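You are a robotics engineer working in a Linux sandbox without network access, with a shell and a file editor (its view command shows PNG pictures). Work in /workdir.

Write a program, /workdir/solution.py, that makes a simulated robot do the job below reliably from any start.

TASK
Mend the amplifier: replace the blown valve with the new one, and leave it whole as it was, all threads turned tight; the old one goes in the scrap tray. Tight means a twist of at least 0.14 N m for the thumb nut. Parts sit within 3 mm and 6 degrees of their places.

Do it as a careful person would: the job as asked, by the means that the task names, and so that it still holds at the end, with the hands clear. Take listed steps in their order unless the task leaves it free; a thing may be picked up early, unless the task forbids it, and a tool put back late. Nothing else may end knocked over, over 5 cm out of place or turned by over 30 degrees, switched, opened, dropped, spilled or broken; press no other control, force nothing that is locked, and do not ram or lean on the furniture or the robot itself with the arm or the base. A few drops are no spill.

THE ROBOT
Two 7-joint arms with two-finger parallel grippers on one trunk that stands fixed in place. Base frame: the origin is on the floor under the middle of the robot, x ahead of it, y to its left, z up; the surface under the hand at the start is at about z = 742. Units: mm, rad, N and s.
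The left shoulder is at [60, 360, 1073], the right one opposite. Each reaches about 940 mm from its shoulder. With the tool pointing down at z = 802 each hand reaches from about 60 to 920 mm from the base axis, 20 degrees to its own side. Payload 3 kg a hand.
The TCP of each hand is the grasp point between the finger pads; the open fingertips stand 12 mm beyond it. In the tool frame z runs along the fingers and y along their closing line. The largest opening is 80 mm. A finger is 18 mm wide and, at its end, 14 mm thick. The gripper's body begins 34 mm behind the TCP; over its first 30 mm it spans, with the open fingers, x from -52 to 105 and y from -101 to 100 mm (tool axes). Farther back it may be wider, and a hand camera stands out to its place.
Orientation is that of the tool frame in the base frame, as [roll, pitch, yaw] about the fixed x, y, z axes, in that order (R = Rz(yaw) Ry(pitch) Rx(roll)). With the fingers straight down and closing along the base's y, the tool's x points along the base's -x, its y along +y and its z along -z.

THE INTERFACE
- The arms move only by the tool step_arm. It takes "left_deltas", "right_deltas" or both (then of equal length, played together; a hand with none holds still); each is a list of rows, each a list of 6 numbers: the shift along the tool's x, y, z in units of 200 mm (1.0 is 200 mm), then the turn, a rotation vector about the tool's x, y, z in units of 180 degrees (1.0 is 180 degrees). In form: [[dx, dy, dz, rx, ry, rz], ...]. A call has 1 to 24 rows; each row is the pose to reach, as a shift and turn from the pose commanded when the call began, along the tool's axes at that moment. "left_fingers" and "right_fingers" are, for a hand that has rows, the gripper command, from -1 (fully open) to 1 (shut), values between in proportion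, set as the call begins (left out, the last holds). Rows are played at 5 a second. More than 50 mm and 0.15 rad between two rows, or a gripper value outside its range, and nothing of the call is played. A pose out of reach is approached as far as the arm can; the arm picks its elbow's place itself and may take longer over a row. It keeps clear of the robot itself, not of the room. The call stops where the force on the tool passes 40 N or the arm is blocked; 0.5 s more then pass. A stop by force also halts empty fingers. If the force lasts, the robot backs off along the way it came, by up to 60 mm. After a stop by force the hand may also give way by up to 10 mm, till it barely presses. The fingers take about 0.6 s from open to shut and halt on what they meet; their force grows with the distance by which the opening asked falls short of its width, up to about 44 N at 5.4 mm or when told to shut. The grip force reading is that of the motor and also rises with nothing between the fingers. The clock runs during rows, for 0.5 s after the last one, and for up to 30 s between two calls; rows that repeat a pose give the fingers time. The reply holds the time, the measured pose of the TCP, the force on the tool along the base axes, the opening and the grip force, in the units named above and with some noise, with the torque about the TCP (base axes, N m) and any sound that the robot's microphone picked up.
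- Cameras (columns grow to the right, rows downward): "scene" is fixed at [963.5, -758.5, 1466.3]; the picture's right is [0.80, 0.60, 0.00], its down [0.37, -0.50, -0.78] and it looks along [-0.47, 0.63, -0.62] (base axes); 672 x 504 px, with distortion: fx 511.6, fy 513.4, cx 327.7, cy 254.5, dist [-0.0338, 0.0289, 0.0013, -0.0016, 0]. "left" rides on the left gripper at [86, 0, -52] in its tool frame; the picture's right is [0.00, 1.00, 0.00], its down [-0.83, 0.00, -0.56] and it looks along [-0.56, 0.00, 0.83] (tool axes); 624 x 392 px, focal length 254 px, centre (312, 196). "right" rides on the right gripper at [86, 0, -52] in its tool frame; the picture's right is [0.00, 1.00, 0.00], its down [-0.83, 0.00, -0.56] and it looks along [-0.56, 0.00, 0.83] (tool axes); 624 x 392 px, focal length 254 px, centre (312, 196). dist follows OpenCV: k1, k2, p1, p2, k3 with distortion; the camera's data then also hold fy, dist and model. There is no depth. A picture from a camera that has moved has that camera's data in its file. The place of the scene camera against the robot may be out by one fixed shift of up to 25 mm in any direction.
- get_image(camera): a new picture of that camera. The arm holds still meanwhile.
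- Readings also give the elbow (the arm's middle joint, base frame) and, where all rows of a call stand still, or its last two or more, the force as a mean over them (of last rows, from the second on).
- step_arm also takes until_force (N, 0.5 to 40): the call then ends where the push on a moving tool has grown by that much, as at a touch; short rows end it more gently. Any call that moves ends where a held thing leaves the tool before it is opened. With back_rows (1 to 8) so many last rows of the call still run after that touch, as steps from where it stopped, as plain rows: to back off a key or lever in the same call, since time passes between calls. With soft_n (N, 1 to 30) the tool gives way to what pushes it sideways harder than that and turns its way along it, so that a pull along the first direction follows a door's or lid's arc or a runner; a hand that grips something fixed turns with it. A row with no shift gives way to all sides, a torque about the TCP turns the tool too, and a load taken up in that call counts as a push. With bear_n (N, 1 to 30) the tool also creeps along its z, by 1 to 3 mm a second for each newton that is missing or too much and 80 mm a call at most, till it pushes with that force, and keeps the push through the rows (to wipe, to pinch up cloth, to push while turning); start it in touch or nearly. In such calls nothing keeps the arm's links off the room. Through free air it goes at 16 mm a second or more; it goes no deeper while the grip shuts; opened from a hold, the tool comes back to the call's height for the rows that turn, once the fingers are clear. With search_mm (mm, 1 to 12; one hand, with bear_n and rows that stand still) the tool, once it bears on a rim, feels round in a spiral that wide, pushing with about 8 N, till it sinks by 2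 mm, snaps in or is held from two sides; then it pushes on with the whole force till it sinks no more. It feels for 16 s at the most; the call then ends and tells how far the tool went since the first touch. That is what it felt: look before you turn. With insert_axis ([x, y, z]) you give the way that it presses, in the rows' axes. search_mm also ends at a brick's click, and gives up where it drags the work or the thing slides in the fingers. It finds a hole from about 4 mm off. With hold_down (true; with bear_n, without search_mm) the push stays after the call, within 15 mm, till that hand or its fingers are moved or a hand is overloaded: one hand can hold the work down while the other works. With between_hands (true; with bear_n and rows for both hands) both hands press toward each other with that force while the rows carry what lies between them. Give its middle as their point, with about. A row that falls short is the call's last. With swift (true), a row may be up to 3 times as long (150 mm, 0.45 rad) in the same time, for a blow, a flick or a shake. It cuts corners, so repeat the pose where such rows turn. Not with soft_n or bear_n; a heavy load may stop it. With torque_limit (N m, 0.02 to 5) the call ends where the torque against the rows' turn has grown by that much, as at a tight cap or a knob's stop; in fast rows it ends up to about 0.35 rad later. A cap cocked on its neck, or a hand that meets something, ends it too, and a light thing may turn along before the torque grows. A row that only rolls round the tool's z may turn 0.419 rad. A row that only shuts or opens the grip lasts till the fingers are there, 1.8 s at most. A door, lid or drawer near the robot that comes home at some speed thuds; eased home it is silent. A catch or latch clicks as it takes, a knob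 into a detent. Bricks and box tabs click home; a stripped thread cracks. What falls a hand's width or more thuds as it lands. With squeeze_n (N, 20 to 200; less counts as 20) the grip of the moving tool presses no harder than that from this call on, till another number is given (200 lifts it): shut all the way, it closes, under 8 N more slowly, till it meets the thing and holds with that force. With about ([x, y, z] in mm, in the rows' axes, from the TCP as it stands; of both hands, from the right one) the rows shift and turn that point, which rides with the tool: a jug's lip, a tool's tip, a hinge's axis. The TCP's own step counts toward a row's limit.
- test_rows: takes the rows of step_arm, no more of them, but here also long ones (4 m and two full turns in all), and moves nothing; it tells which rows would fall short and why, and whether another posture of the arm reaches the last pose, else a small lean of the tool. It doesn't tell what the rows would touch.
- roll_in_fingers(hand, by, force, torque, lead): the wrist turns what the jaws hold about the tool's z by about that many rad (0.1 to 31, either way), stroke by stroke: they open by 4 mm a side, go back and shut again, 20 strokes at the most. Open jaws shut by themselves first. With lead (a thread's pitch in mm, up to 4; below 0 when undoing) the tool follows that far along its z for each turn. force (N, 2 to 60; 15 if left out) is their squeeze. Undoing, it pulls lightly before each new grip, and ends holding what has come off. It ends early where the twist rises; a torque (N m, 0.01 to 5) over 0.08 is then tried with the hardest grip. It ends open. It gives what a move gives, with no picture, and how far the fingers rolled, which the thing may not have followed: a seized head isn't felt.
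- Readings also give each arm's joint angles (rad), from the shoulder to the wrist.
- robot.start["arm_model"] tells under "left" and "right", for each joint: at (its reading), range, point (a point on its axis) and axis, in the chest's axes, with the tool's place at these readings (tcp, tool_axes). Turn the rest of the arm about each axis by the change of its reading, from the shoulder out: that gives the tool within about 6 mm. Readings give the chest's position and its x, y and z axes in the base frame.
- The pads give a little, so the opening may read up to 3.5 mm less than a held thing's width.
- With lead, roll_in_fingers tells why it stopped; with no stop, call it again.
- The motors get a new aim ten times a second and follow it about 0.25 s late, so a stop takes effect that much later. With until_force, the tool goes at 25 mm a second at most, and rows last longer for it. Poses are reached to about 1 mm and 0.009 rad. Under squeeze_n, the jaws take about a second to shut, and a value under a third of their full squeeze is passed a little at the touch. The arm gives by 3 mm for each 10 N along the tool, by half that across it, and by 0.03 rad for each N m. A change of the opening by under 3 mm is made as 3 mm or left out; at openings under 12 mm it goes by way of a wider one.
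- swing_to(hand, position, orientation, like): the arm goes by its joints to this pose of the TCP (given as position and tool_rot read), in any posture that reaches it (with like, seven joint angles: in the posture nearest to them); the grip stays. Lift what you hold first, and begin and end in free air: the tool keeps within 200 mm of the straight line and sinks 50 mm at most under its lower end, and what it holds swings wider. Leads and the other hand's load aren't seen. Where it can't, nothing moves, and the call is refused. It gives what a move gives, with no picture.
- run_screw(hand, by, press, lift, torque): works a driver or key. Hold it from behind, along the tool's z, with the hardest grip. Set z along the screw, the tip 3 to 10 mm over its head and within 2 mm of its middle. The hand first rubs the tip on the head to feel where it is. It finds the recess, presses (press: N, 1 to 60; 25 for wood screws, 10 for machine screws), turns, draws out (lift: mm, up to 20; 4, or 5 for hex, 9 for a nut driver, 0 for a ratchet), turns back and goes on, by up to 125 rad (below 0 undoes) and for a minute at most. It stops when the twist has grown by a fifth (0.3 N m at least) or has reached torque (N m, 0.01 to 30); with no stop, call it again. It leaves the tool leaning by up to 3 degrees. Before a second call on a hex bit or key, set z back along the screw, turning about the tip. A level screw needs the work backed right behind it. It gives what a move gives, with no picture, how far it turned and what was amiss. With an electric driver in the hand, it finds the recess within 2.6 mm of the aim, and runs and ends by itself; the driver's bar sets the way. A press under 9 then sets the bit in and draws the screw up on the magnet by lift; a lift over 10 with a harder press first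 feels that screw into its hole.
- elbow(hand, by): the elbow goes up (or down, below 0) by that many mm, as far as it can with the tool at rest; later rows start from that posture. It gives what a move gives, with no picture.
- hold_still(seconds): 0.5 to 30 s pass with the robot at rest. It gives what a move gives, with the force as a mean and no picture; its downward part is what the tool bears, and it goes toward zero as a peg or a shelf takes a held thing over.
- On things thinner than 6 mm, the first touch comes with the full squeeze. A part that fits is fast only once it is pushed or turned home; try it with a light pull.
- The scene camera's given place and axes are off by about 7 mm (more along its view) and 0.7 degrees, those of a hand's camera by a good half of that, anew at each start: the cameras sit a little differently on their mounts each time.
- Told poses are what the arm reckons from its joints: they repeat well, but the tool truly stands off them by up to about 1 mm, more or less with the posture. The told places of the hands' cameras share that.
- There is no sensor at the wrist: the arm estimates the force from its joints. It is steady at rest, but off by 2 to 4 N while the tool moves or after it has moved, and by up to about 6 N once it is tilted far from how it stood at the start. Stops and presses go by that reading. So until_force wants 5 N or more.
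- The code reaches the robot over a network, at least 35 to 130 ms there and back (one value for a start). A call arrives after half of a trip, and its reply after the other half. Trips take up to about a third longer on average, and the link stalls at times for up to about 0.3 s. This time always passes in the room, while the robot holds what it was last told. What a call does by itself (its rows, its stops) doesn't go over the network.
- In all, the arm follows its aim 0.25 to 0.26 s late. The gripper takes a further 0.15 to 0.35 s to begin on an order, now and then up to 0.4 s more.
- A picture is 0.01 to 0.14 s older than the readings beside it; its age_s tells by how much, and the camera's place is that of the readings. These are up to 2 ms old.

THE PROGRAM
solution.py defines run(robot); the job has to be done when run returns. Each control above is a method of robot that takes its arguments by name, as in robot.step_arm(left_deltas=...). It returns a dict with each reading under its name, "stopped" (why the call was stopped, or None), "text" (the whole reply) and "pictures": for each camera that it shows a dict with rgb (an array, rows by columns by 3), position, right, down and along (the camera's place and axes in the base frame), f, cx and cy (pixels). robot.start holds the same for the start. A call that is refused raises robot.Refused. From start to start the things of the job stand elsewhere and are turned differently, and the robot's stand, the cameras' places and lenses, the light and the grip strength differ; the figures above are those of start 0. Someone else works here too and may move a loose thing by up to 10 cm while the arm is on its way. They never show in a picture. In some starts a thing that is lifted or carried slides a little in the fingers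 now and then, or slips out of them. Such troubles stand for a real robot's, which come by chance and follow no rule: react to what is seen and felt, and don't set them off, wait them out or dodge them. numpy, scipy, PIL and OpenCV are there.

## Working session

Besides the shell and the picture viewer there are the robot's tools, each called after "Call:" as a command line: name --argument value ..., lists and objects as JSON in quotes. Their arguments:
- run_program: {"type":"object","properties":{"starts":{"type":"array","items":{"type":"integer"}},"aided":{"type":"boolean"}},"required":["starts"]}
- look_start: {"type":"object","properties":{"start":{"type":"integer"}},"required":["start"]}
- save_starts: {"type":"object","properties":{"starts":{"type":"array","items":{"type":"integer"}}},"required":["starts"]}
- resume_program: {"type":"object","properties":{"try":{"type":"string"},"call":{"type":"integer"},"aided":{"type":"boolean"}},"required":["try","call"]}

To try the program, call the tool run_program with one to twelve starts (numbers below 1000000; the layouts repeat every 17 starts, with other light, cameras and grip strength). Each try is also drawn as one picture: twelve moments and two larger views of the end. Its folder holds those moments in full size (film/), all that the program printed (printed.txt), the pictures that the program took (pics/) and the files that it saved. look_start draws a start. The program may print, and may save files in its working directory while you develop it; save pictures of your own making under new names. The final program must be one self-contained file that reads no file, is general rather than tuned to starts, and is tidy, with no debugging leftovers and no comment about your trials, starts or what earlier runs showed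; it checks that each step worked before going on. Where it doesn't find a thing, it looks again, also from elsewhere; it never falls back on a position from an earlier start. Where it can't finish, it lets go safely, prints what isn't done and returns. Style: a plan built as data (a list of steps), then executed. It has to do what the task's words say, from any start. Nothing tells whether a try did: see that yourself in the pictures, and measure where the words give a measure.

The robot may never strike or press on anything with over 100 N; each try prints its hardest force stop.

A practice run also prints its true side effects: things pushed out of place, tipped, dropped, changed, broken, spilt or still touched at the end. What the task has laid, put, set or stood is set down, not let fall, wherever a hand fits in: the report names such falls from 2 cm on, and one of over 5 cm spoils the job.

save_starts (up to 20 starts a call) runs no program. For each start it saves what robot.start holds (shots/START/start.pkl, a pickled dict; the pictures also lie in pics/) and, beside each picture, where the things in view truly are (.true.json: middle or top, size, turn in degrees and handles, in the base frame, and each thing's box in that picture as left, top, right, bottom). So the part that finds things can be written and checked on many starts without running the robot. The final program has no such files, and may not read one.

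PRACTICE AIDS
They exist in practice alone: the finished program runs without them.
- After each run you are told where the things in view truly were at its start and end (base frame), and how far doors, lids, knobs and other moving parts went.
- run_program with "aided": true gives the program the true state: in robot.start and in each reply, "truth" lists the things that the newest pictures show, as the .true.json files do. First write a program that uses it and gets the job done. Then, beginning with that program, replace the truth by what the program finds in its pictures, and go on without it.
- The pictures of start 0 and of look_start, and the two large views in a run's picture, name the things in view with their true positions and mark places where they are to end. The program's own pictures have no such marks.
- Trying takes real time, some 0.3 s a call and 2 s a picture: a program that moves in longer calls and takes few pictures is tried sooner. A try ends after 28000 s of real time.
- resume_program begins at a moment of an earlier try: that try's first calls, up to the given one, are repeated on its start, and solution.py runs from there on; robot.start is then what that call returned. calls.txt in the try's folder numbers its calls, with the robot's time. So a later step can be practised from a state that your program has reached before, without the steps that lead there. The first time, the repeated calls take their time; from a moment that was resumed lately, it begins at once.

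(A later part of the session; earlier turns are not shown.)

Call:
run_program --starts '[6,11,16]' --aided true

```text
start 6: the program ran to its end; ended at 445 s after 279 calls; force stops 0; side effects: none; picture: runs/016_start6/film.png
truly, at the start (base frame, mm): valve amplifier middle [760.0, 212.0, 817.0], turned -82.0 degrees; valve cage middle [774.0, 161.0, 856.0], turned -82.0 degrees; new valve middle [582.0, -348.0, 762.0], turned 77.0 degrees; thumb nut middle [765.0, 223.0, 893.0], turned -82.0 degrees; thumb nut middle [782.0, 100.0, 893.0], turned -82.0 degrees; blown valve middle [774.0, 161.0, 842.0], turned -82.0 degrees; scrap tray top [524.0, -178.0, 754.0], turned -21.0 degrees; finger guard middle [616.0, 278.0, 755.0], turned -90.0 degrees; scrap tray middle [524.0, -178.0, 762.0], turned -21.0 degrees; guard rest middle [617.0, 280.0, 747.0], turned -90.0 degrees; pickup ring middle [497.0, 271.0, 744.0], turned -90.0 degrees; pickup ring middle [497.0, 347.0, 744.0], turned -90.0 degrees; tailpiece middle [507.0, 205.0, 747.0], turned -90.0 degrees; polish bottle middle [420.0, -30.0, 792.0], turned -90.0 degrees; plywood job board middle [461.0, -317.0, 754.0], turned -90.0 degrees; fret oil bottle middle [351.0, -30.0, 783.0], turned -90.0 degrees
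truly, at the end (base frame, mm): valve amplifier middle [760.0, 212.0, 817.0], turned -83.0 degrees; valve cage middle [433.0, 135.0, 788.0], turned -31.0 degrees; new valve middle [582.0, -348.0, 762.0], turned 77.0 degrees; thumb nut middle [568.0, 152.0, 746.0], turned -68.0 degrees; thumb nut middle [631.0, 125.0, 746.0], turned -58.0 degrees; blown valve middle [523.0, -170.0, 769.0], turned 78.0 degrees; scrap tray top [524.0, -178.0, 754.0], turned -21.0 degrees; plywood job board middle [461.0, -317.0, 754.0], turned -90.0 degrees; tailpiece middle [507.0, 205.0, 747.0], turned -90.0 degrees; pickup ring middle [497.0, 271.0, 744.0], turned -90.0 degrees; finger guard middle [616.0, 278.0, 755.0], turned -90.0 degrees; covered pickup middle [385.0, 271.0, 753.0], turned -90.0 degrees; pickup ring middle [497.0, 347.0, 744.0], turned -90.0 degrees; scrap tray middle [524.0, -178.0, 762.0], turned -21.0 degrees; bridge middle [385.0, 210.0, 746.0], turned -90.0 degrees; guard rest middle [617.0, 280.0, 747.0], turned -90.0 degrees
0, 82)]
    [217 p12] grip: True l [773.6 161.7 892.5] d[-0.2 -0.2 -0.1] F[-2.0, 0.0, 2.7] w45.5/27.5
7 put the cage aside (call 219, pic 12, t 341.7)
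    [219 p12] parking: <[432. 135. 836.] -31.2>
    [222 p12] feel: touched l [432.1 135.  824.7] d[0.1 0.  0. ] F[0.1, -0.4, 2.4] w45.5/27.3
    [222 p12] lower: -0.3 l [432.1 135.  824.7] d[0.1 0.  0. ] F[0.1, -0.4, 2.4] w45.5/27.3
8 pull the blown valve (call 224, pic 12, t 354.0)
    [229 p13] follow: <[773.3 161.4   0. ] -82.7> truth [([760.0, 212.0, 817.0], -83.0, 0)] cage [([433.0, 135.0, 788.0], -31.0, 0)] nuts [([568.0, 152.0, 746.0], -68.0, 0), ([631.0, 125.0, 746.0], -58.0, 0)] new [([582.0, -348.0, 762.0], 77.0, 82)]
    [238 p13] grip: True l [773.4 161.  869.2] d[-0.3 -0.8  0.2] F[-0.8, 0.3, 2.4] w28.5/26.8
      [239] heard: pop
9 take the blown valve crosswise (call 240, pic 13, t 379.3)
    [255 p13] grip: True r [ 499.5  -20.6 1031.5] d[-0.5 -0.1 -0.5] F[-0.2, -1.1, 2.1] w30.5/26.6
10 lay the blown valve in the scrap tray (call 258, pic 13, t 412.5)
    [262 p14] fit_tray: (<[ 524.5 -178.5  762. ] 158.0>, 0.97) truth [([524.0, -178.0, 762.0], -21.0, 0)]
    [266 p15] fit_tray: (<[ 521.7 -174.7  762. ] 162.0>, 0.87) truth [([524.0, -178.0, 762.0], -21.0, 0)]
    [268 p15] feel: touched r [ 541.5 -181.4  772.3] d[ 0.3 -0.3  0. ] F[2.8, -0.6, 1.4] w30.5/26.2
    [268 p15] lower: 2.3 r [ 541.5 -181.4  772.3] d[ 0.3 -0.3  0. ] F[2.8, -0.6, 1.4] w30.5/26.2
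11 pick up the new valve (call 270, pic 15, t 434.9)
    [276 p16] fit_valve: (<[ 583.3 -348.3  763. ] 200.0>, 0.91) truth [([582.0, -348.0, 762.0], 77.0, 82)] old [([523.0, -170.0, 769.0], 78.0, 92)]
    [276 p16] fit_valve: (<[ 583.3 -348.3  763. ] 200.0>, 0.91) truth [([582.0, -348.0, 762.0], 77.0, 82)] old [([523.0, -170.0, 769.0], 78.0, 92)]
   !! Trouble the new valve lies too close to a leaflet | pick_pose:1190 < fetch_valve:1165 < wrapped:1381
      l [ 499.7  247.3 1029.6] d[-0.3 -0.2 -0.4] F[-2.0, -1.7, 3.5] w50.5/0.0 [-0.098, 0.124, -0.14, 2.428, 1.381, 1.716, -0.998]
      r [ 578.3 -351.3 1000. ] d[-0.5 -0.4  0. ] F[0.3, 0.0, 1.0] w49.5/0.0 [0.278, -0.002, -0.26, 2.269, 0.0, 0.873, 0.016]
Stopped: the new valve lies too close to a leaflet. Not done: pick up the new valve; take the new valve by its top; turn the new valve to its key; push the new valve home; pick up the cage; put the cage back; pick up the near thumb nut; screw the near thumb nut tight; pick up the far thumb nut; screw the far thumb nut tight; take the hands clear.

start 11: the program ran to its end; ended at 1003 s after 640 calls; force stops 0; side effects: none; picture: runs/016_start11/film.png
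truly, at the start (base frame, mm): valve amplifier middle [718.0, -27.0, 817.0], turned -104.0 degrees; valve cage middle [713.0, -79.0, 856.0], turned -104.0 degrees; new valve middle [474.0, -418.0, 765.0], turned 144.0 degrees; thumb nut middle [727.0, -19.0, 893.0], turned -104.0 degrees; thumb nut middle [698.0, -140.0, 893.0], turned -104.0 degrees; blown valve middle [713.0, -79.0, 842.0], turned -104.0 degrees; scrap tray top [378.0, -432.0, 754.0], turned -105.0 degrees; scrap tray middle [378.0, -432.0, 762.0], turned -105.0 degrees; polish bottle middle [370.0, -180.0, 792.0], turned -90.0 degrees; fret oil bottle middle [301.0, -180.0, 783.0], turned -90.0 degrees; plywood job board middle [422.0, -476.0, 754.0], turned -95.0 degrees; pick tin middle [378.0, -105.0, 770.0], turned -90.0 degrees; wax jar middle [301.0, -105.0, 765.0], turned -90.0 degrees; orange duster middle [520.0, -118.0, 762.0], its own corners [[569.0, -86.0, 741.0], [595.0, -158.0, 743.0], [475.0, -88.0, 771.0], [455.0, -45.0, 741.0]], 20% lying open
truly, at the end (base frame, mm): valve amplifier middle [717.0, -28.0, 817.0], turned -104.0 degrees; valve cage middle [712.0, -80.0, 856.0], turned -104.0 degrees; new valve middle [711.0, -80.0, 843.0], turned -104.0 degrees; thumb nut middle [726.0, -20.0, 893.0], turned -80.0 degrees; thumb nut middle [695.0, -140.0, 893.0], turned -105.0 degrees; blown valve middle [386.0, -429.0, 769.0], turned 155.0 degrees; scrap tray top [378.0, -432.0, 754.0], turned -105.0 degrees; scrap tray middle [378.0, -432.0, 762.0], turned -105.0 degrees; plywood job board middle [422.0, -476.0, 754.0], turned -95.0 degrees; polish bottle middle [370.0, -180.0, 792.0], turned -90.0 degrees; fret oil bottle middle [301.0, -180.0, 783.0], turned -90.0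 degrees
[1.3, -1.0, -2.2] w20.3/25.0
    [466 p26] reset: -0.07 [ 696.6 -141.1  903.4]
    [470 p26] reset: -0.11 [ 696.6 -141.   903. ]
    [474 p26] reset: 0.03 [ 696.5 -141.   902.6]
    [478 p26] reset: -0.03 [ 696.4 -141.   902.1]
    [482 p26] reset: 0.00 [ 696.3 -140.9  901.7]
    [486 p26] reset: -0.02 [ 696.3 -140.9  901.3]
    [490 p26] reset: -0.01 [ 696.2 -140.8  900.9]
    [494 p26] reset: -0.01 [ 696.2 -140.8  900.5]
    [498 p26] reset: -0.03 [ 696.1 -140.8  900.1]
    [502 p26] reset: 0.01 [ 696.1 -140.8  899.6]
    [506 p26] reset: -0.01 [ 696.  -140.8  899.2]
    [510 p26] reset: -0.02 [ 696.  -140.7  898.8]
    [514 p26] reset: -0.04 [ 696.  -140.7  898.4]
    [518 p26] reset: -0.03 [ 696.2 -140.6  898. ]
    [522 p26] reset: 0.20 [ 696.2 -140.6  897.6]
    [526 p26] reset: -0.09 [ 696.  -140.7  897.1]
    [530 p26] reset: 0.11 [ 695.9 -140.7  896.7]
    [534 p26] reset: 0.08 [ 695.8 -140.6  896.3]
19 pick up the far thumb nut (call 538, pic 26, t 835.7)
    [544 p27] fit_nut: (<[547.8  -0.9 753. ] 0.0>, 0.98) truth [([548.0, 0.0, 746.0], -173.0, 0)]
20 screw the far thumb nut tight (call 549, pic 27, t 850.6)
    [554 p28] follow: <[711.2 -81.2   0. ] -104.6> truth [([717.0, -28.0, 817.0], -104.0, 0)] cage [([712.0, -80.0, 856.0], -104.0, 0)] nuts [([712.0, -81.0, 991.0], 166.0, 0), ([695.0, -140.0, 893.0], -105.0, 0)] new [([711.0, -80.0, 843.0], -104.0, 0)]
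    [559 p28] feel: touched r [726.6 -21.3 908.4] d[-0.3 -0.1  0. ] F[1.6, -1.9, 0.3] w20.6/25.0
    [559 p28] lower: -0.1 r [726.6 -21.3 908.4] d[-0.3 -0.1  0. ] F[1.6, -1.9, 0.3] w20.6/25.0
    [564 p28] reset: 0.03 [727.  -21.1 899.8]
    [568 p28] reset: 0.00 [726.9 -21.1 899.4]
    [572 p28] reset: -0.08 [726.8 -21.1 899. ]
    [576 p28] reset: -0.04 [726.6 -21.1 898.5]
    [580 p28] reset: -0.02 [726.7 -21.  898.1]
    [584 p28] reset: -0.05 [726.7 -20.9 897.7]
    [588 p28] reset: 0.00 [726.8 -20.9 897.3]
    [592 p28] reset: 0.00 [726.7 -20.9 896.9]
    [596 p28] reset: -0.05 [726.7 -20.8 896.5]
    [600 p28] reset: 0.12 [726.6 -20.8 896. ]
    [604 p28] reset: -0.02 [726.5 -20.8 895.6]
    [608 p28] reset: -0.01 [726.5 -20.8 895.2]
    [612 p28] reset: 0.00 [726.5 -20.7 895.2]
    [616 p28] reset: -0.02 [726.5 -20.7 895.2]
    [620 p28] reset: -0.02 [726.5 -20.7 895.2]
    [624 p28] reset: 0.08 [726.5 -20.6 895.2]
    [628 p28] reset: 0.28 [726.5 -20.6 895.2]
    [632 p28] reset: 0.47 [726.5 -20.6 895.2]
21 take the hands clear (call 636, pic 28, t 996.7)
The amplifier is mended.

start 16: the program ran to its end; ended at 515 s after 315 calls; force stops 0; side effects: blown valve is still touched; picture: runs/016_start16/film.png
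truly, at the start (base frame, mm): valve amplifier middle [815.0, 308.0, 817.0], turned -44.0 degrees; valve cage middle [858.0, 277.0, 856.0], turned -44.0 degrees; new valve middle [438.0, -82.0, 765.0], turned -119.0 degrees; thumb nut middle [813.0, 320.0, 893.0], turned -44.0 degrees; thumb nut middle [902.0, 235.0, 893.0], turned -44.0 degrees; blown valve middle [858.0, 277.0, 842.0], turned -44.0 degrees; scrap tray top [412.0, -253.0, 754.0], turned 83.0 degrees; leaflet middle [849.0, -230.0, 873.0], turned -90.0 degrees; pickup ring middle [497.0, 447.0, 744.0], turned -90.0 degrees; finger guard middle [616.0, 379.0, 755.0], turned -90.0 degrees; pickup ring middle [497.0, 371.0, 744.0], turned -90.0 degrees; guard rest middle [617.0, 380.0, 747.0], turned -90.0 degrees; plywood job board middle [486.0, -235.0, 754.0], turned -84.0 degrees
truly, at the end (base frame, mm): valve amplifier middle [815.0, 308.0, 817.0], turned -44.0 degrees; valve cage middle [541.0, 261.0, 788.0], turned -42.0 degrees; new valve middle [438.0, -82.0, 765.0], turned -119.0 degrees; thumb nut middle [613.0, 262.0, 746.0], turned -83.0 degrees; thumb nut middle [657.0, 208.0, 746.0], turned -48.0 degrees; blown valve middle [501.0, 261.0, 1033.0], turned -44.0 degrees; scrap tray top [412.0, -253.0, 754.0], turned 83.0 degrees; tailpiece middle [507.0, 305.0, 747.0], turned -90.0 degrees; pick tin middle [428.0, 145.0, 770.0], turned -90.0 degrees; orange duster middle [570.0, 133.0, 760.0], its own corners [[619.0, 165.0, 741.0], [645.0, 92.0, 743.0], [522.0, 163.0, 769.0], [505.0, 202.0, 741.0]], 19% lying open; pickup ring middle [497.0, 371.0, 744.0], turned -90.0 degrees; bridge middle [385.0, 310.0, 746.0], turned -90.0 degrees; polish bottle middle [420.0, 70.0, 792.0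], turned -90.0 degrees; finger guard middle [616.0, 379.0, 755.0], turned -90.0 degrees; covered pickup middle [385.0, 371.0, 753.0], turned -90.0 degrees; wax jar middle [351.0, 145.0, 765.0], turned -90.0 degrees
0)] nuts [([813.0, 320.0, 893.0], -44.0, 0), ([657.0, 208.0, 746.0], -48.0, 0)] new [([438.0, -82.0, 765.0], -119.0, 92)]
    [260 p11] is_free: True [812.5 320.1 901.7] l [812.9 320.2 911.1] d[ 0.4  0.1 -0.6] F[-1.6, 1.0, -1.4] w20.6/23.0
5 put the near thumb nut aside (call 261, pic 11, t 433.3)
    [261 p11] parking: <[612. 261. 753.] 19.8>
    [265 p11] feel: touched l [612.6 261.5 756.3] d[0.6 0.5 0. ] F[-0.5, 1.8, 0.1] w20.6/23.1
    [265 p11] lower: 0.8 l [612.6 261.5 756.3] d[0.6 0.5 0. ] F[-0.5, 1.8, 0.1] w20.6/23.1
6 lift the cage off (call 267, pic 11, t 446.0)
    [272 p12] follow: <[857.8 277.6   0. ] -43.7> truth [([815.0, 308.0, 817.0], -44.0, 0)] cage [([858.0, 277.0, 856.0], -44.0, 0)] nuts [([613.0, 262.0, 746.0], -83.0, 0), ([657.0, 208.0, 746.0], -48.0, 0)] new [([438.0, -82.0, 765.0], -119.0, 92)]
    [283 p12] grip: True l [857.5 277.6 893.4] d[-0.   0.3 -0.4] F[-0.5, -0.3, -0.5] w45.5/28.8
7 put the cage aside (call 285, pic 12, t 470.8)
    [285 p12] parking: <[540. 261. 836.] -41.7>
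    [289 p12] feel: touched l [540.5 261.2 825.5] d[0.5 0.2 0. ] F[-0.8, 0.1, 0.2] w45.5/28.9
    [289 p12] lower: 0.5 l [540.5 261.2 825.5] d[0.5 0.2 0. ] F[-0.8, 0.1, 0.2] w45.5/28.9
8 pull the blown valve (call 291, pic 12, t 483.1)
    [296 p13] follow: <[857.6 277.5   0. ] -43.6> truth [([815.0, 308.0, 817.0], -44.0, 0)] cage [([541.0, 261.0, 788.0], -42.0, 0)] nuts [([613.0, 262.0, 746.0], -83.0, 0), ([657.0, 208.0, 746.0], -48.0, 0)] new [([438.0, -82.0, 765.0], -119.0, 92)]
    [306 p13] grip: True l [857.2 277.  868.6] d[ 0.4 -0.2 -0.7] F[-0.7, 0.6, 0.3] w28.3/28.4
      [307] heard: pop
9 take the blown valve crosswise (call 308, pic 13, t 509.6)
   !! Refused it found no way there; nothing moved | _answer:53 < call:67 < call:1319 < swing:689 < come_to_meeting:1100 < hand_over:1113
      l [ 500.4  260.5 1059.9] d[ 0.4  0.5 -0.1] F[-0.1, 0.0, 0.8] w28.3/28.5 [0.269, -0.274, -0.045, 2.4, -0.016, 1.018, 1.04]
      r [ 379.6 -469.7 1099.7] d[-0.4  0.3 -0.3] F[2.3, 2.8, -0.5] w80.1/0.0 [-0.007, -0.719, -0.281, 2.628, -0.194, 1.22, -0.154]
Stopped: it found no way there; nothing moved. Not done: take the blown valve crosswise; lay the blown valve in the scrap tray; pick up the new valve; take the new valve by its top; turn the new valve to its key; push the new valve home; pick up the cage; put the cage back; pick up the near thumb nut; screw the near thumb nut tight; pick up the far thumb nut; screw the far thumb nut tight; take the hands clear.
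```

```bash
cd /workdir && cut -c1-230 runs/016_start11/printed.txt | grep -v "reset:" | sed -e 's/ cage \[.*//' | head -100; grep -B3 -A8 "18 screw" runs/016_start11/printed.txt | cut -c1-200
```

```text
0 look over the bench (call 0, pic 0, t 0)
    [12 p4] fit_tray: (<[ 378.6 -434.1  762. ] 74.0>, 0.96) truth [([378.0, -432.0, 762.0], -105.0, 0)]
    [12 p4] fit_valve: (<[ 472.8 -422.3  763. ] 58.0>, 0.86) truth [([474.0, -418.0, 765.0], 144.0, 92)] old [([713.0, -79.0, 842.0], -104.0, 0)]
    [12 p4] fit_valve: (<[ 472.8 -422.3  763. ] 58.0>, 0.86) truth [([474.0, -418.0, 765.0], 144.0, 92)] old [([713.0, -79.0, 842.0], -104.0, 0)]
    [12 p4] fit_valve: (<[ 676.2 -330.9  763. ] 90.0>, 0.55) truth [([474.0, -418.0, 765.0], 144.0, 92)] old [([713.0, -79.0, 842.0], -104.0, 0)]
    [12 p4] fit_valve: (<[ 675.7 -522.3  763. ] 88.0>, 0.56) truth [([474.0, -418.0, 765.0], 144.0, 92)] old [([713.0, -79.0, 842.0], -104.0, 0)]
1 measure the amplifier (call 14, pic 4, t 18.6)
    [28 p8] fit_amp: <[712.8 -80.5   0. ] -104.1> rms 0.26 n [10, 12, 12] truth [([713.0, -79.0, 856.0], -104.0, 0)]
2 unscrew the far thumb nut (call 33, pic 9, t 39.5)
    [36 p10] follow: <[712.8 -80.5   0. ] -104.1> truth [([718.0, -27.0, 817.0], -104.0, 0)]
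    [110 p10] is_free: True [727.3 -19.9 901.7] r [727.3 -20.2 911.5] d[-0.2 -0.3 -0.2] F[1.2, 0.2, -3.1] w20.6/22.8
3 put the far thumb nut aside (call 111, pic 10, t 162.3)
    [111 p10] parking: <[549.   0. 753.] 6.3>
    [115 p10] feel: touched r [549.5  -0.7 757.4] d[ 0.5 -0.7  0. ] F[-0.4, -1.0, -0.3] w20.6/23.3
    [115 p10] lower: 1.9 r [549.5  -0.7 757.4] d[ 0.5 -0.7  0. ] F[-0.4, -1.0, -0.3] w20.6/23.3
4 unscrew the near thumb nut (call 117, pic 10, t 176.0)
    [122 p11] follow: <[712.6 -80.5   0. ] -104.1> truth [([718.0, -27.0, 817.0], -104.0, 0)]
    [201 p11] is_free: True [ 696.7 -140.7  901.7] r [ 696.3 -141.3  911.8] d[-0.4 -0.6  0.1] F[1.0, 0.3, -0.5] w20.6/23.9
5 put the near thumb nut aside (call 202, pic 11, t 305.3)
    [202 p11] parking: <[ 594. -252.  755.] 41.4>
    [206 p11] feel: touched r [ 594.1 -252.1  759.1] d[ 0.1 -0.1  0. ] F[1.5, -0.3, -0.3] w20.6/24.0
    [206 p11] lower: 1.6 r [ 594.1 -252.1  759.1] d[ 0.1 -0.1  0. ] F[1.5, -0.3, -0.3] w20.6/24.0
6 lift the cage off (call 208, pic 11, t 317.7)
    [213 p12] follow: <[712.1 -81.1   0. ] -104.3> truth [([717.0, -28.0, 817.0], -104.0, 0)]
    [224 p12] grip: True r [712.4 -80.8 892.5] d[ 0.1 -0.2 -0.3] F[0.1, -0.3, -0.4] w45.5/25.5
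7 put the cage aside (call 226, pic 12, t 342.5)
    [226 p12] parking: <[423.   9. 836.] 45.4>
    [229 p12] feel: touched r [422.5   9.1 824.5] d[-0.5  0.1  0. ] F[2.8, -0.2, -0.3] w45.5/24.7
    [229 p12] lower: -0.5 r [422.5   9.1 824.5] d[-0.5  0.1  0. ] F[2.8, -0.2, -0.3] w45.5/24.7
8 pull the blown valve (call 231, pic 12, t 354.3)
    [236 p13] follow: <[711.7 -80.9   0. ] -104.4> truth [([717.0, -28.0, 817.0], -104.0, 0)]
    [246 p13] grip: True r [712.1 -80.9 870.1] d[-0.2 -0.   0.8] F[1.5, -1.4, 0.8] w28.3/25.4
      [247] heard: pop
9 take the blown valve crosswise (call 248, pic 13, t 380.5)
    [267 p13] grip: True l [ 500.    25.9 1029.9] d[0.2 0.4 0.2] F[-0.4, 2.0, 0.6] w31.1/24.0
    [277 p13] grip: True r [ 500.3  -17.1 1032.2] d[0.3 0.4 0.2] F[1.1, 0.0, 0.9] w27.6/25.1
10 lay the blown valve in the scrap tray (call 280, pic 13, t 435.0)
    [284 p14] fit_tray: (<[ 379.6 -433.   762. ] 74.0>, 0.95) truth [([378.0, -432.0, 762.0], -105.0, 0)]
    [288 p15] fit_tray: (<[ 378.9 -427.2  762. ] 72.0>, 0.67) truth [([378.0, -432.0, 762.0], -105.0, 0)]
    [290 p15] feel: touched r [ 373.3 -443.8  772.6] d[-0.2  0.1  0. ] F[1.1, -0.4, -0.1] w27.6/24.8
    [290 p15] lower: 2.6 r [ 373.3 -443.8  772.6] d[-0.2  0.1  0. ] F[1.1, -0.4, -0.1] w27.6/24.8
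11 pick up the new valve (call 292, pic 15, t 454.9)
    [298 p16] fit_valve: (<[ 472.9 -420.1  763. ] 58.0>, 0.87) truth [([474.0, -418.0, 765.0], 144.0, 92)] old [([386.0, -429.0, 769.0], 155.0, 92)]
    [298 p16] fit_valve: (<[ 472.9 -420.1  763. ] 58.0>, 0.87) truth [([474.0, -418.0, 765.0], 144.0, 92)] old [([386.0, -429.0, 769.0], 155.0, 92)]
    [302 p17] fit_valve: (<[ 472.  -422.5  765.7] 60.0>, 0.83) truth [([474.0, -418.0, 765.0], 144.0, 92)] old [([386.0, -429.0, 769.0], 155.0, 92)]
    [306 p17] grip: True r [ 480.2 -407.5  767.1] d[-0.6 -0.2 -0.1] F[2.1, -3.4, -1.3] w27.6/25.5
12 take the new valve by its top (call 307, pic 17, t 479.4)
    [329 p17] grip: True l [ 499.7   24.4 1030. ] d[-0.  -0.3 -0.6] F[-1.1, 1.7, -1.0] w30.4/25.1
    [339 p17] grip: True r [ 500.4  -27.5 1030.2] d[0.4 0.  0.2] F[3.1, -2.3, 0.0] w27.6/28.2
13 turn the new valve to its key (call 341, pic 17, t 535.4)
    [343 p18] __init__: <stripe sc 0.21 roll 0.0 ang -40 aside 0.3 along -12.7 outl 0.61> truth [([500.0, -4.0, 1030.0], 3.0, 89)]
    [350 p19] __init__: <stripe sc 0.86 roll 0.0 ang 46 aside -1.9 along 4.7 outl 1.69> truth [([500.0, -4.0, 1031.0], 1.0, 90)]
    [350 p19] stripe_in: <stripe sc 0.86 roll -168.2 ang 46 aside -1.9 along 4.7 outl 1.69>
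    [363 p19] grip: True l [ 500.5   25.1 1030.8] d[ 0.5 -0.2 -0.1] F[-0.3, 3.6, 0.3] w30.4/24.7
    [374 p19] grip: True r [ 499.6  -27.8 1029.8] d[-0.1  0.2  0.1] F[2.5, -0.6, 0.8] w28.3/25.2
    [378 p20] __init__: <stripe sc 0.73 roll 0.0 ang -8 aside -0.1 along 4.2 outl 0.90> truth [([499.0, -4.0, 1031.0], 0.0, 90)]
    [378 p20] stripe_in: <stripe sc 0.73 roll 6.0 ang -8 aside -0.1 along 4.2 outl 0.90>
14 push the new valve home (call 380, pic 20, t 592.9)
    [384 p21] follow: <[711.9 -81.1   0. ] -104.4> truth [([717.0, -28.0, 817.0], -104.0, 0)]
    [386 p22] __init__: <stripe sc 1.26 roll 0.0 ang -7 aside 0.3 along 3.3 outl 0.68> truth [([711.0, -81.0, 977.0], -108.0, 0)]
    [386 p22] stripe_in: <stripe sc 1.26 roll 4.6 ang -7 aside 0.3 along 3.3 outl 0.68>
    [389 p22] feel: touched r [712.3 -80.6 873.3] d[0.4 0.2 0. ] F[0.5, -2.3, -0.6] w28.3/25.0
      [390] heard: snap
    [390 p22] feel: touched r [712.  -80.6 866.1] d[ 0.7  0.4 -0.1] F[1.8, -2.1, -5.1] w28.3/25.2
15 pick up the cage (call 397, pic 22, t 615.2)
    [403 p23] fit_cage: (<[422.6   8.9 836. ] 45.0>, 0.80) truth [([423.0, 10.0, 788.0], -134.0, 0)]
    [413 p23] grip: True r [422.1   8.9 825.5] d[-0.7  0.3  2.7] F[1.7, -0.4, -0.7] w45.5/25.1
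16 put the cage back (call 415, pic 23, t 640.9)
    [419 p24] follow: <[712. -81.   0.] -104.4> truth [([717.0, -28.0, 817.0], -104.0, 0)]
    [432 p24] feel: touched r [712.4 -80.7 893.2] d[0.4 0.3 0. ] F[2.7, -1.3, 0.3] w45.5/25.1
    [432 p24] lower: 0.2 r [712.4 -80.7 893.2] d[0.4 0.3 0. ] F[2.7, -1.3, 0.3] w45.5/25.1
17 pick up the near thumb nut (call 434, pic 24, t 669.5)
    [440 p25] fit_nut: (<[ 593.3 -253.3  755. ] 0.0>, 0.97) truth [([594.0, -252.0, 748.0], -137.0, 0)]
18 screw the near thumb nut tight (call 445, pic 25, t 684.3)
    [450 p26] follow: <[711.9 -81.1   0. ] -104.4> truth [([717.0, -28.0, 817.0], -104.0, 0)]
    [459 p26] feel: touched r [ 696.4 -141.3  911.7] d[ 0.1 -0.1  0. ] F[0.8, -1.5, -1.1] w20.6/25.0
    [461 p26] feel: touched r [ 696.1 -141.5  912. ] d[-0.2 -0.3  0. ] F[1.3, -1.0, -2.2] w20.3/25.0
    [461 p26] lower: 3.5 r [ 696.1 -141.5  912. ] d[-0.2 -0.3  0. ] F[1.3, -1.0, -2.2] w20.3/25.0
19 pick up the far thumb nut (call 538, pic 26, t 835.7)
    [544 p27] fit_nut: (<[547.8  -0.9 753. ] 0.0>, 0.98) truth [([548.0, 0.0, 746.0], -173.0, 0)]
20 screw the far thumb nut tight (call 549, pic 27, t 850.6)
    [554 p28] follow: <[711.2 -81.2   0. ] -104.6> truth [([717.0, -28.0, 817.0], -104.0, 0)]
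    [559 p28] feel: touched r [726.6 -21.3 908.4] d[-0.3 -0.1  0. ] F[1.6, -1.9, 0.3] w20.6/25.0
    [559 p28] lower: -0.1 r [726.6 -21.3 908.4] d[-0.3 -0.1  0. ] F[1.6, -1.9, 0.3] w20.6/25.0
21 take the hands clear (call 636, pic 28, t 996.7)
The amplifier is mended.
    [432 p24] lower: 0.2 r [712.4 -80.7 893.2] d[0.4 0.3 0. ] F[2.7, -1.3, 0.3] w45.5/25.1
17 pick up the near thumb nut (call 434, pic 24, t 669.5)
    [440 p25] fit_nut: (<[ 593.3 -253.3  755. ] 0.0>, 0.97) truth [([594.0, -252.0, 748.0], -137.0, 0)]
18 screw the near thumb nut tight (call 445, pic 25, t 684.3)
    [450 p26] follow: <[711.9 -81.1   0. ] -104.4> truth [([717.0, -28.0, 817.0], -104.0, 0)] cage [([712.0, -80.0, 856.0], -104.0, 0)] nuts [([548.0, 0.0, 746.0], -173.0, 0), ([713.0, -80.0, 991.0], 
    [459 p26] feel: touched r [ 696.4 -141.3  911.7] d[ 0.1 -0.1  0. ] F[0.8, -1.5, -1.1] w20.6/25.0
    [461 p26] feel: touched r [ 696.1 -141.5  912. ] d[-0.2 -0.3  0. ] F[1.3, -1.0, -2.2] w20.3/25.0
    [461 p26] lower: 3.5 r [ 696.1 -141.5  912. ] d[-0.2 -0.3  0. ] F[1.3, -1.0, -2.2] w20.3/25.0
    [466 p26] reset: -0.07 [ 696.6 -141.1  903.4]
    [470 p26] reset: -0.11 [ 696.6 -141.   903. ]
    [474 p26] reset: 0.03 [ 696.5 -141.   902.6]
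    [478 p26] reset: -0.03 [ 696.4 -141.   902.1]
```

View /workdir/runs/016_start11/film.png

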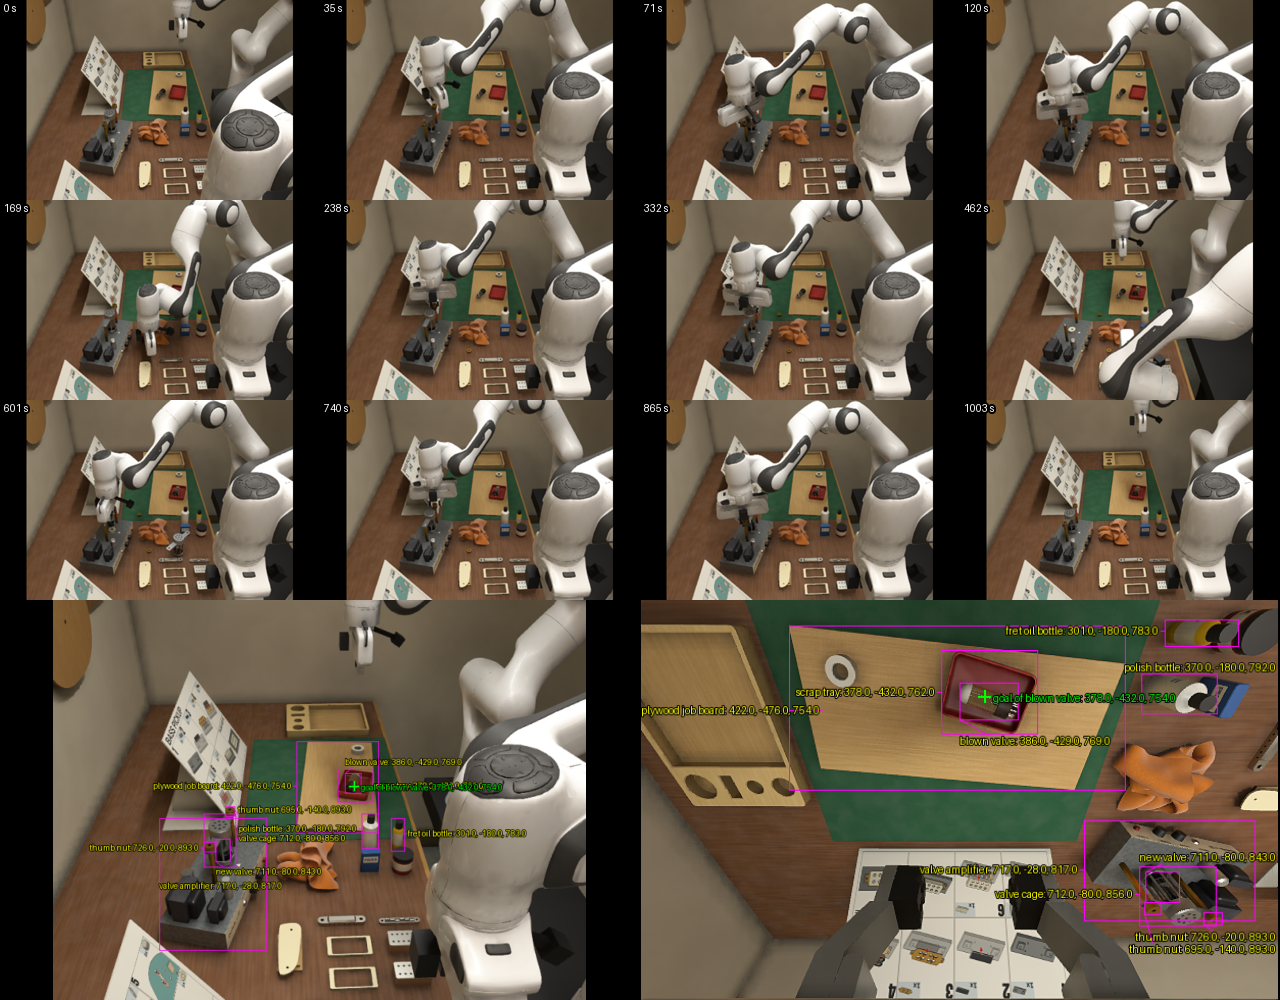

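```bash
cd /workdir && cut -c1-420 runs/008_start6/printed.txt; grep -A22 "^4 unscrew\|^2 unscrew" runs/016_start16/printed.txt | sed -e 's/ cage \[.*//' | cut -c1-200 | head -20
```

```text
([765.0, 223.0, 893.0], -82.0, 0)
stroke -1.5 30 26.2 {} T 0.05 0.08 0.08 0.06 turned 86 ([765.0, 223.0, 894.0], 3.0, 0) 
0.05 clock: 31.1 | wrist_torque: [-0.02, -0.07, 0.03] | grip_width: 34.5 | fingers rolled: 1.222 | strokes: 3 | stopped: the twist at the wrist rose to the torque asked for ([765.0, 223.0, 893.0], -76.0, 0)
0.1 clock: 46.3 | wrist_torque: [-0.07, 0.13, 0.06] | grip_width: 33.8 | fingers rolled: 0.209 | strokes: 2 | stopped: the twist at the wrist rose to the torque asked for ([765.0, 223.0, 893.0], -97.0, 0)
0.14 clock: 59.9 | wrist_torque: [-0.08, 0.16, 0.02] | grip_width: 33.5 | fingers rolled: 0.209 | strokes: 2 | stopped: the twist at the wrist rose to the torque asked for ([765.0, 223.0, 893.0], -100.0, 0)
0.2 clock: 87.1 | wrist_torque: [-0.01, 0.05, -0.02] | grip_width: 34.2 | fingers rolled: 2.007 | strokes: 4 ([765.0, 223.0, 893.0], -102.0, 0)
stroke -1.5 44 39.2 {} T -0.07 -0.02 -0.03 -0.06 turned 86 ([765.0, 223.0, 894.0], -15.0, 0) 
stroke 1.0 20 18.4 {} T -0.07 -0.02 0.02 0.0 turned -57 ([765.0, 223.0, 893.0], -73.0, 0) 
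stroke 1.0 20 19.3 {} T -0.03 0.07 0.02 -0.06 turned -57 ([765.0, 223.0, 893.0], -103.0, 0) 
stroke 1.0 20 18.7 {} T -0.09 0.15 0.12 0.07 turned -57 ([765.0, 223.0, 893.0], -104.0, 0) 
stroke 1.0 30 26.7 {} T -0.03 0.1 0.05 -0.03 turned -57 ([765.0, 223.0, 893.0], -107.0, 0) 
stroke 1.0 30 26.4 {} T -0.09 0.16 0.03 -0.08 turned -57 ([765.0, 223.0, 893.0], -107.0, 0) 
stroke 1.0 200 39.4 {} T 0.07 -0.04 -0.13 -0.23 turned -57 ([765.0, 223.0, 893.0], -115.0, 0) 
stroke 1.0 200 39.1 {} T -0.11 0.31 0.25 0.15 turned -57 ([765.0, 223.0, 893.0], -115.0, 0) 
stroke 1.0 200 39.1 {} T -0.08 0.2 0.05 0.02 turned -57 ([765.0, 223.0, 893.0], -116.0, 0) 
stroke -1.5 200 39.0 {} T 0.0 -0.07 -0.11 -0.09 turned 86 ([765.0, 223.0, 894.0], -46.0, 0) 
stroke -0.5 200 38.8 {} T -0.02 -0.02 -0.02 -0.04 turned 29 ([765.0, 223.0, 894.0], -18.0, 0) 
stroke 1.5 200 38.7 {'torque_limit': 0.1} T 0.15 0.06 -0.02 -0.02 turned -86 ([765.0, 223.0, 893.0], -95.0, 0) 
stroke 1.5 200 38.7 {'torque_limit': 0.1} T 0.06 -0.22 -0.2 -0.19 turned 0 ([765.0, 223.0, 893.0], -92.0, 0) stopped in row 2 (left hand): the torque grew by the amount asked; the commanded pose is now the mea
stroke 1.5 200 38.9 {'torque_limit': 0.15} T -0.2 0.09 0.07 0.12 turned -3 ([765.0, 223.0, 893.0], -88.0, 0) stopped in row 2 (left hand): the torque grew by the amount asked; the commanded pose is now the mea
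stroke 1.5 200 39.3 {'torque_limit': 0.2} T -0.04 0.1 0.17 0.19 turned -18 ([765.0, 223.0, 893.0], -98.0, 0) stopped in row 4 (left hand): the torque grew by the amount asked; the commanded pose is now the mea
stroke 1.5 200 39.3 {'torque_limit': 0.3} T -0.01 -0.04 0.08 0.04 turned -29 ([765.0, 223.0, 893.0], -108.0, 0) stopped in row 6 (left hand): the torque grew by the amount asked; the commanded pose is now the mea
0.3 clock: 235.3 | wrist_torque: [-0.13, 0.22, -0.08] | grip_width: 34.2 | fingers rolled: 2.007 | strokes: 2 ([765.0, 223.0, 893.0], -108.0, 0)
0.5 clock: 247.6 | wrist_torque: [-0.04, 0.15, -0.21] | grip_width: 34.2 | fingers rolled: 2.007 | strokes: 2 ([765.0, 223.0, 893.0], -109.0, 0)
1.0 clock: 259.8 | wrist_torque: [0.14, -0.19, -0.09] | grip_width: 34.5 | fingers rolled: 2.007 | strokes: 2 ([765.0, 223.0, 893.0], -109.0, 0)
2 unscrew the far thumb nut (call 33, pic 9, t 37.5)
    [36 p10] follow: <[857.8 277.9   0. ] -43.5> truth [([815.0, 308.0, 817.0], -44.0, 0)]
    [172 p10] is_free: True [901.8 233.8 901.7] l [900.4 233.1 909.2] d[ 0.6  0.7 -2.1] F[0.0, 0.3, -0.9] w21.0/24.1
3 put the far thumb nut aside (call 173, pic 10, t 286.7)
    [173 p10] parking: <[657. 207. 753.] 15.6>
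    [177 p10] feel: touched l [655.4 206.9 754.6] d[0.7 0.5 0. ] F[0.2, 1.2, -0.8] w21.0/23.3
    [177 p10] lower: -0.5 l [655.4 206.9 754.6] d[0.7 0.5 0. ] F[0.2, 1.2, -0.8] w21.0/23.3
4 unscrew the near thumb nut (call 179, pic 10, t 300.2)
    [184 p11] follow: <[857.7 277.7   0. ] -43.7> truth [([815.0, 308.0, 817.0], -44.0, 0)]
    [260 p11] is_free: True [812.5 320.1 901.7] l [812.9 320.2 911.1] d[ 0.4  0.1 -0.6] F[-1.6, 1.0, -1.4] w20.6/23.0
5 put the near thumb nut aside (call 261, pic 11, t 433.3)
    [261 p11] parking: <[612. 261. 753.] 19.8>
    [265 p11] feel: touched l [612.6 261.5 756.3] d[0.6 0.5 0. ] F[-0.5, 1.8, 0.1] w20.6/23.1
    [265 p11] lower: 0.8 l [612.6 261.5 756.3] d[0.6 0.5 0. ] F[-0.5, 1.8, 0.1] w20.6/23.1
6 lift the cage off (call 267, pic 11, t 446.0)
    [272 p12] follow: <[857.8 277.6   0. ] -43.7> truth [([815.0, 308.0, 817.0], -44.0, 0)]
    [283 p12] grip: True l [857.5 277.6 893.4] d[-0.   0.3 -0.4] F[-0.5, -0.3, -0.5] w45.5/28.8
7 put the cage aside (call 285, pic 12, t 470.8)
    [285 p12] parking: <[540. 261. 836.] -41.7>
    [289 p12] feel: touched l [540.5 261.2 825.5] d[0.5 0.2 0. ] F[-0.8, 0.1, 0.2] w45.5/28.9
```

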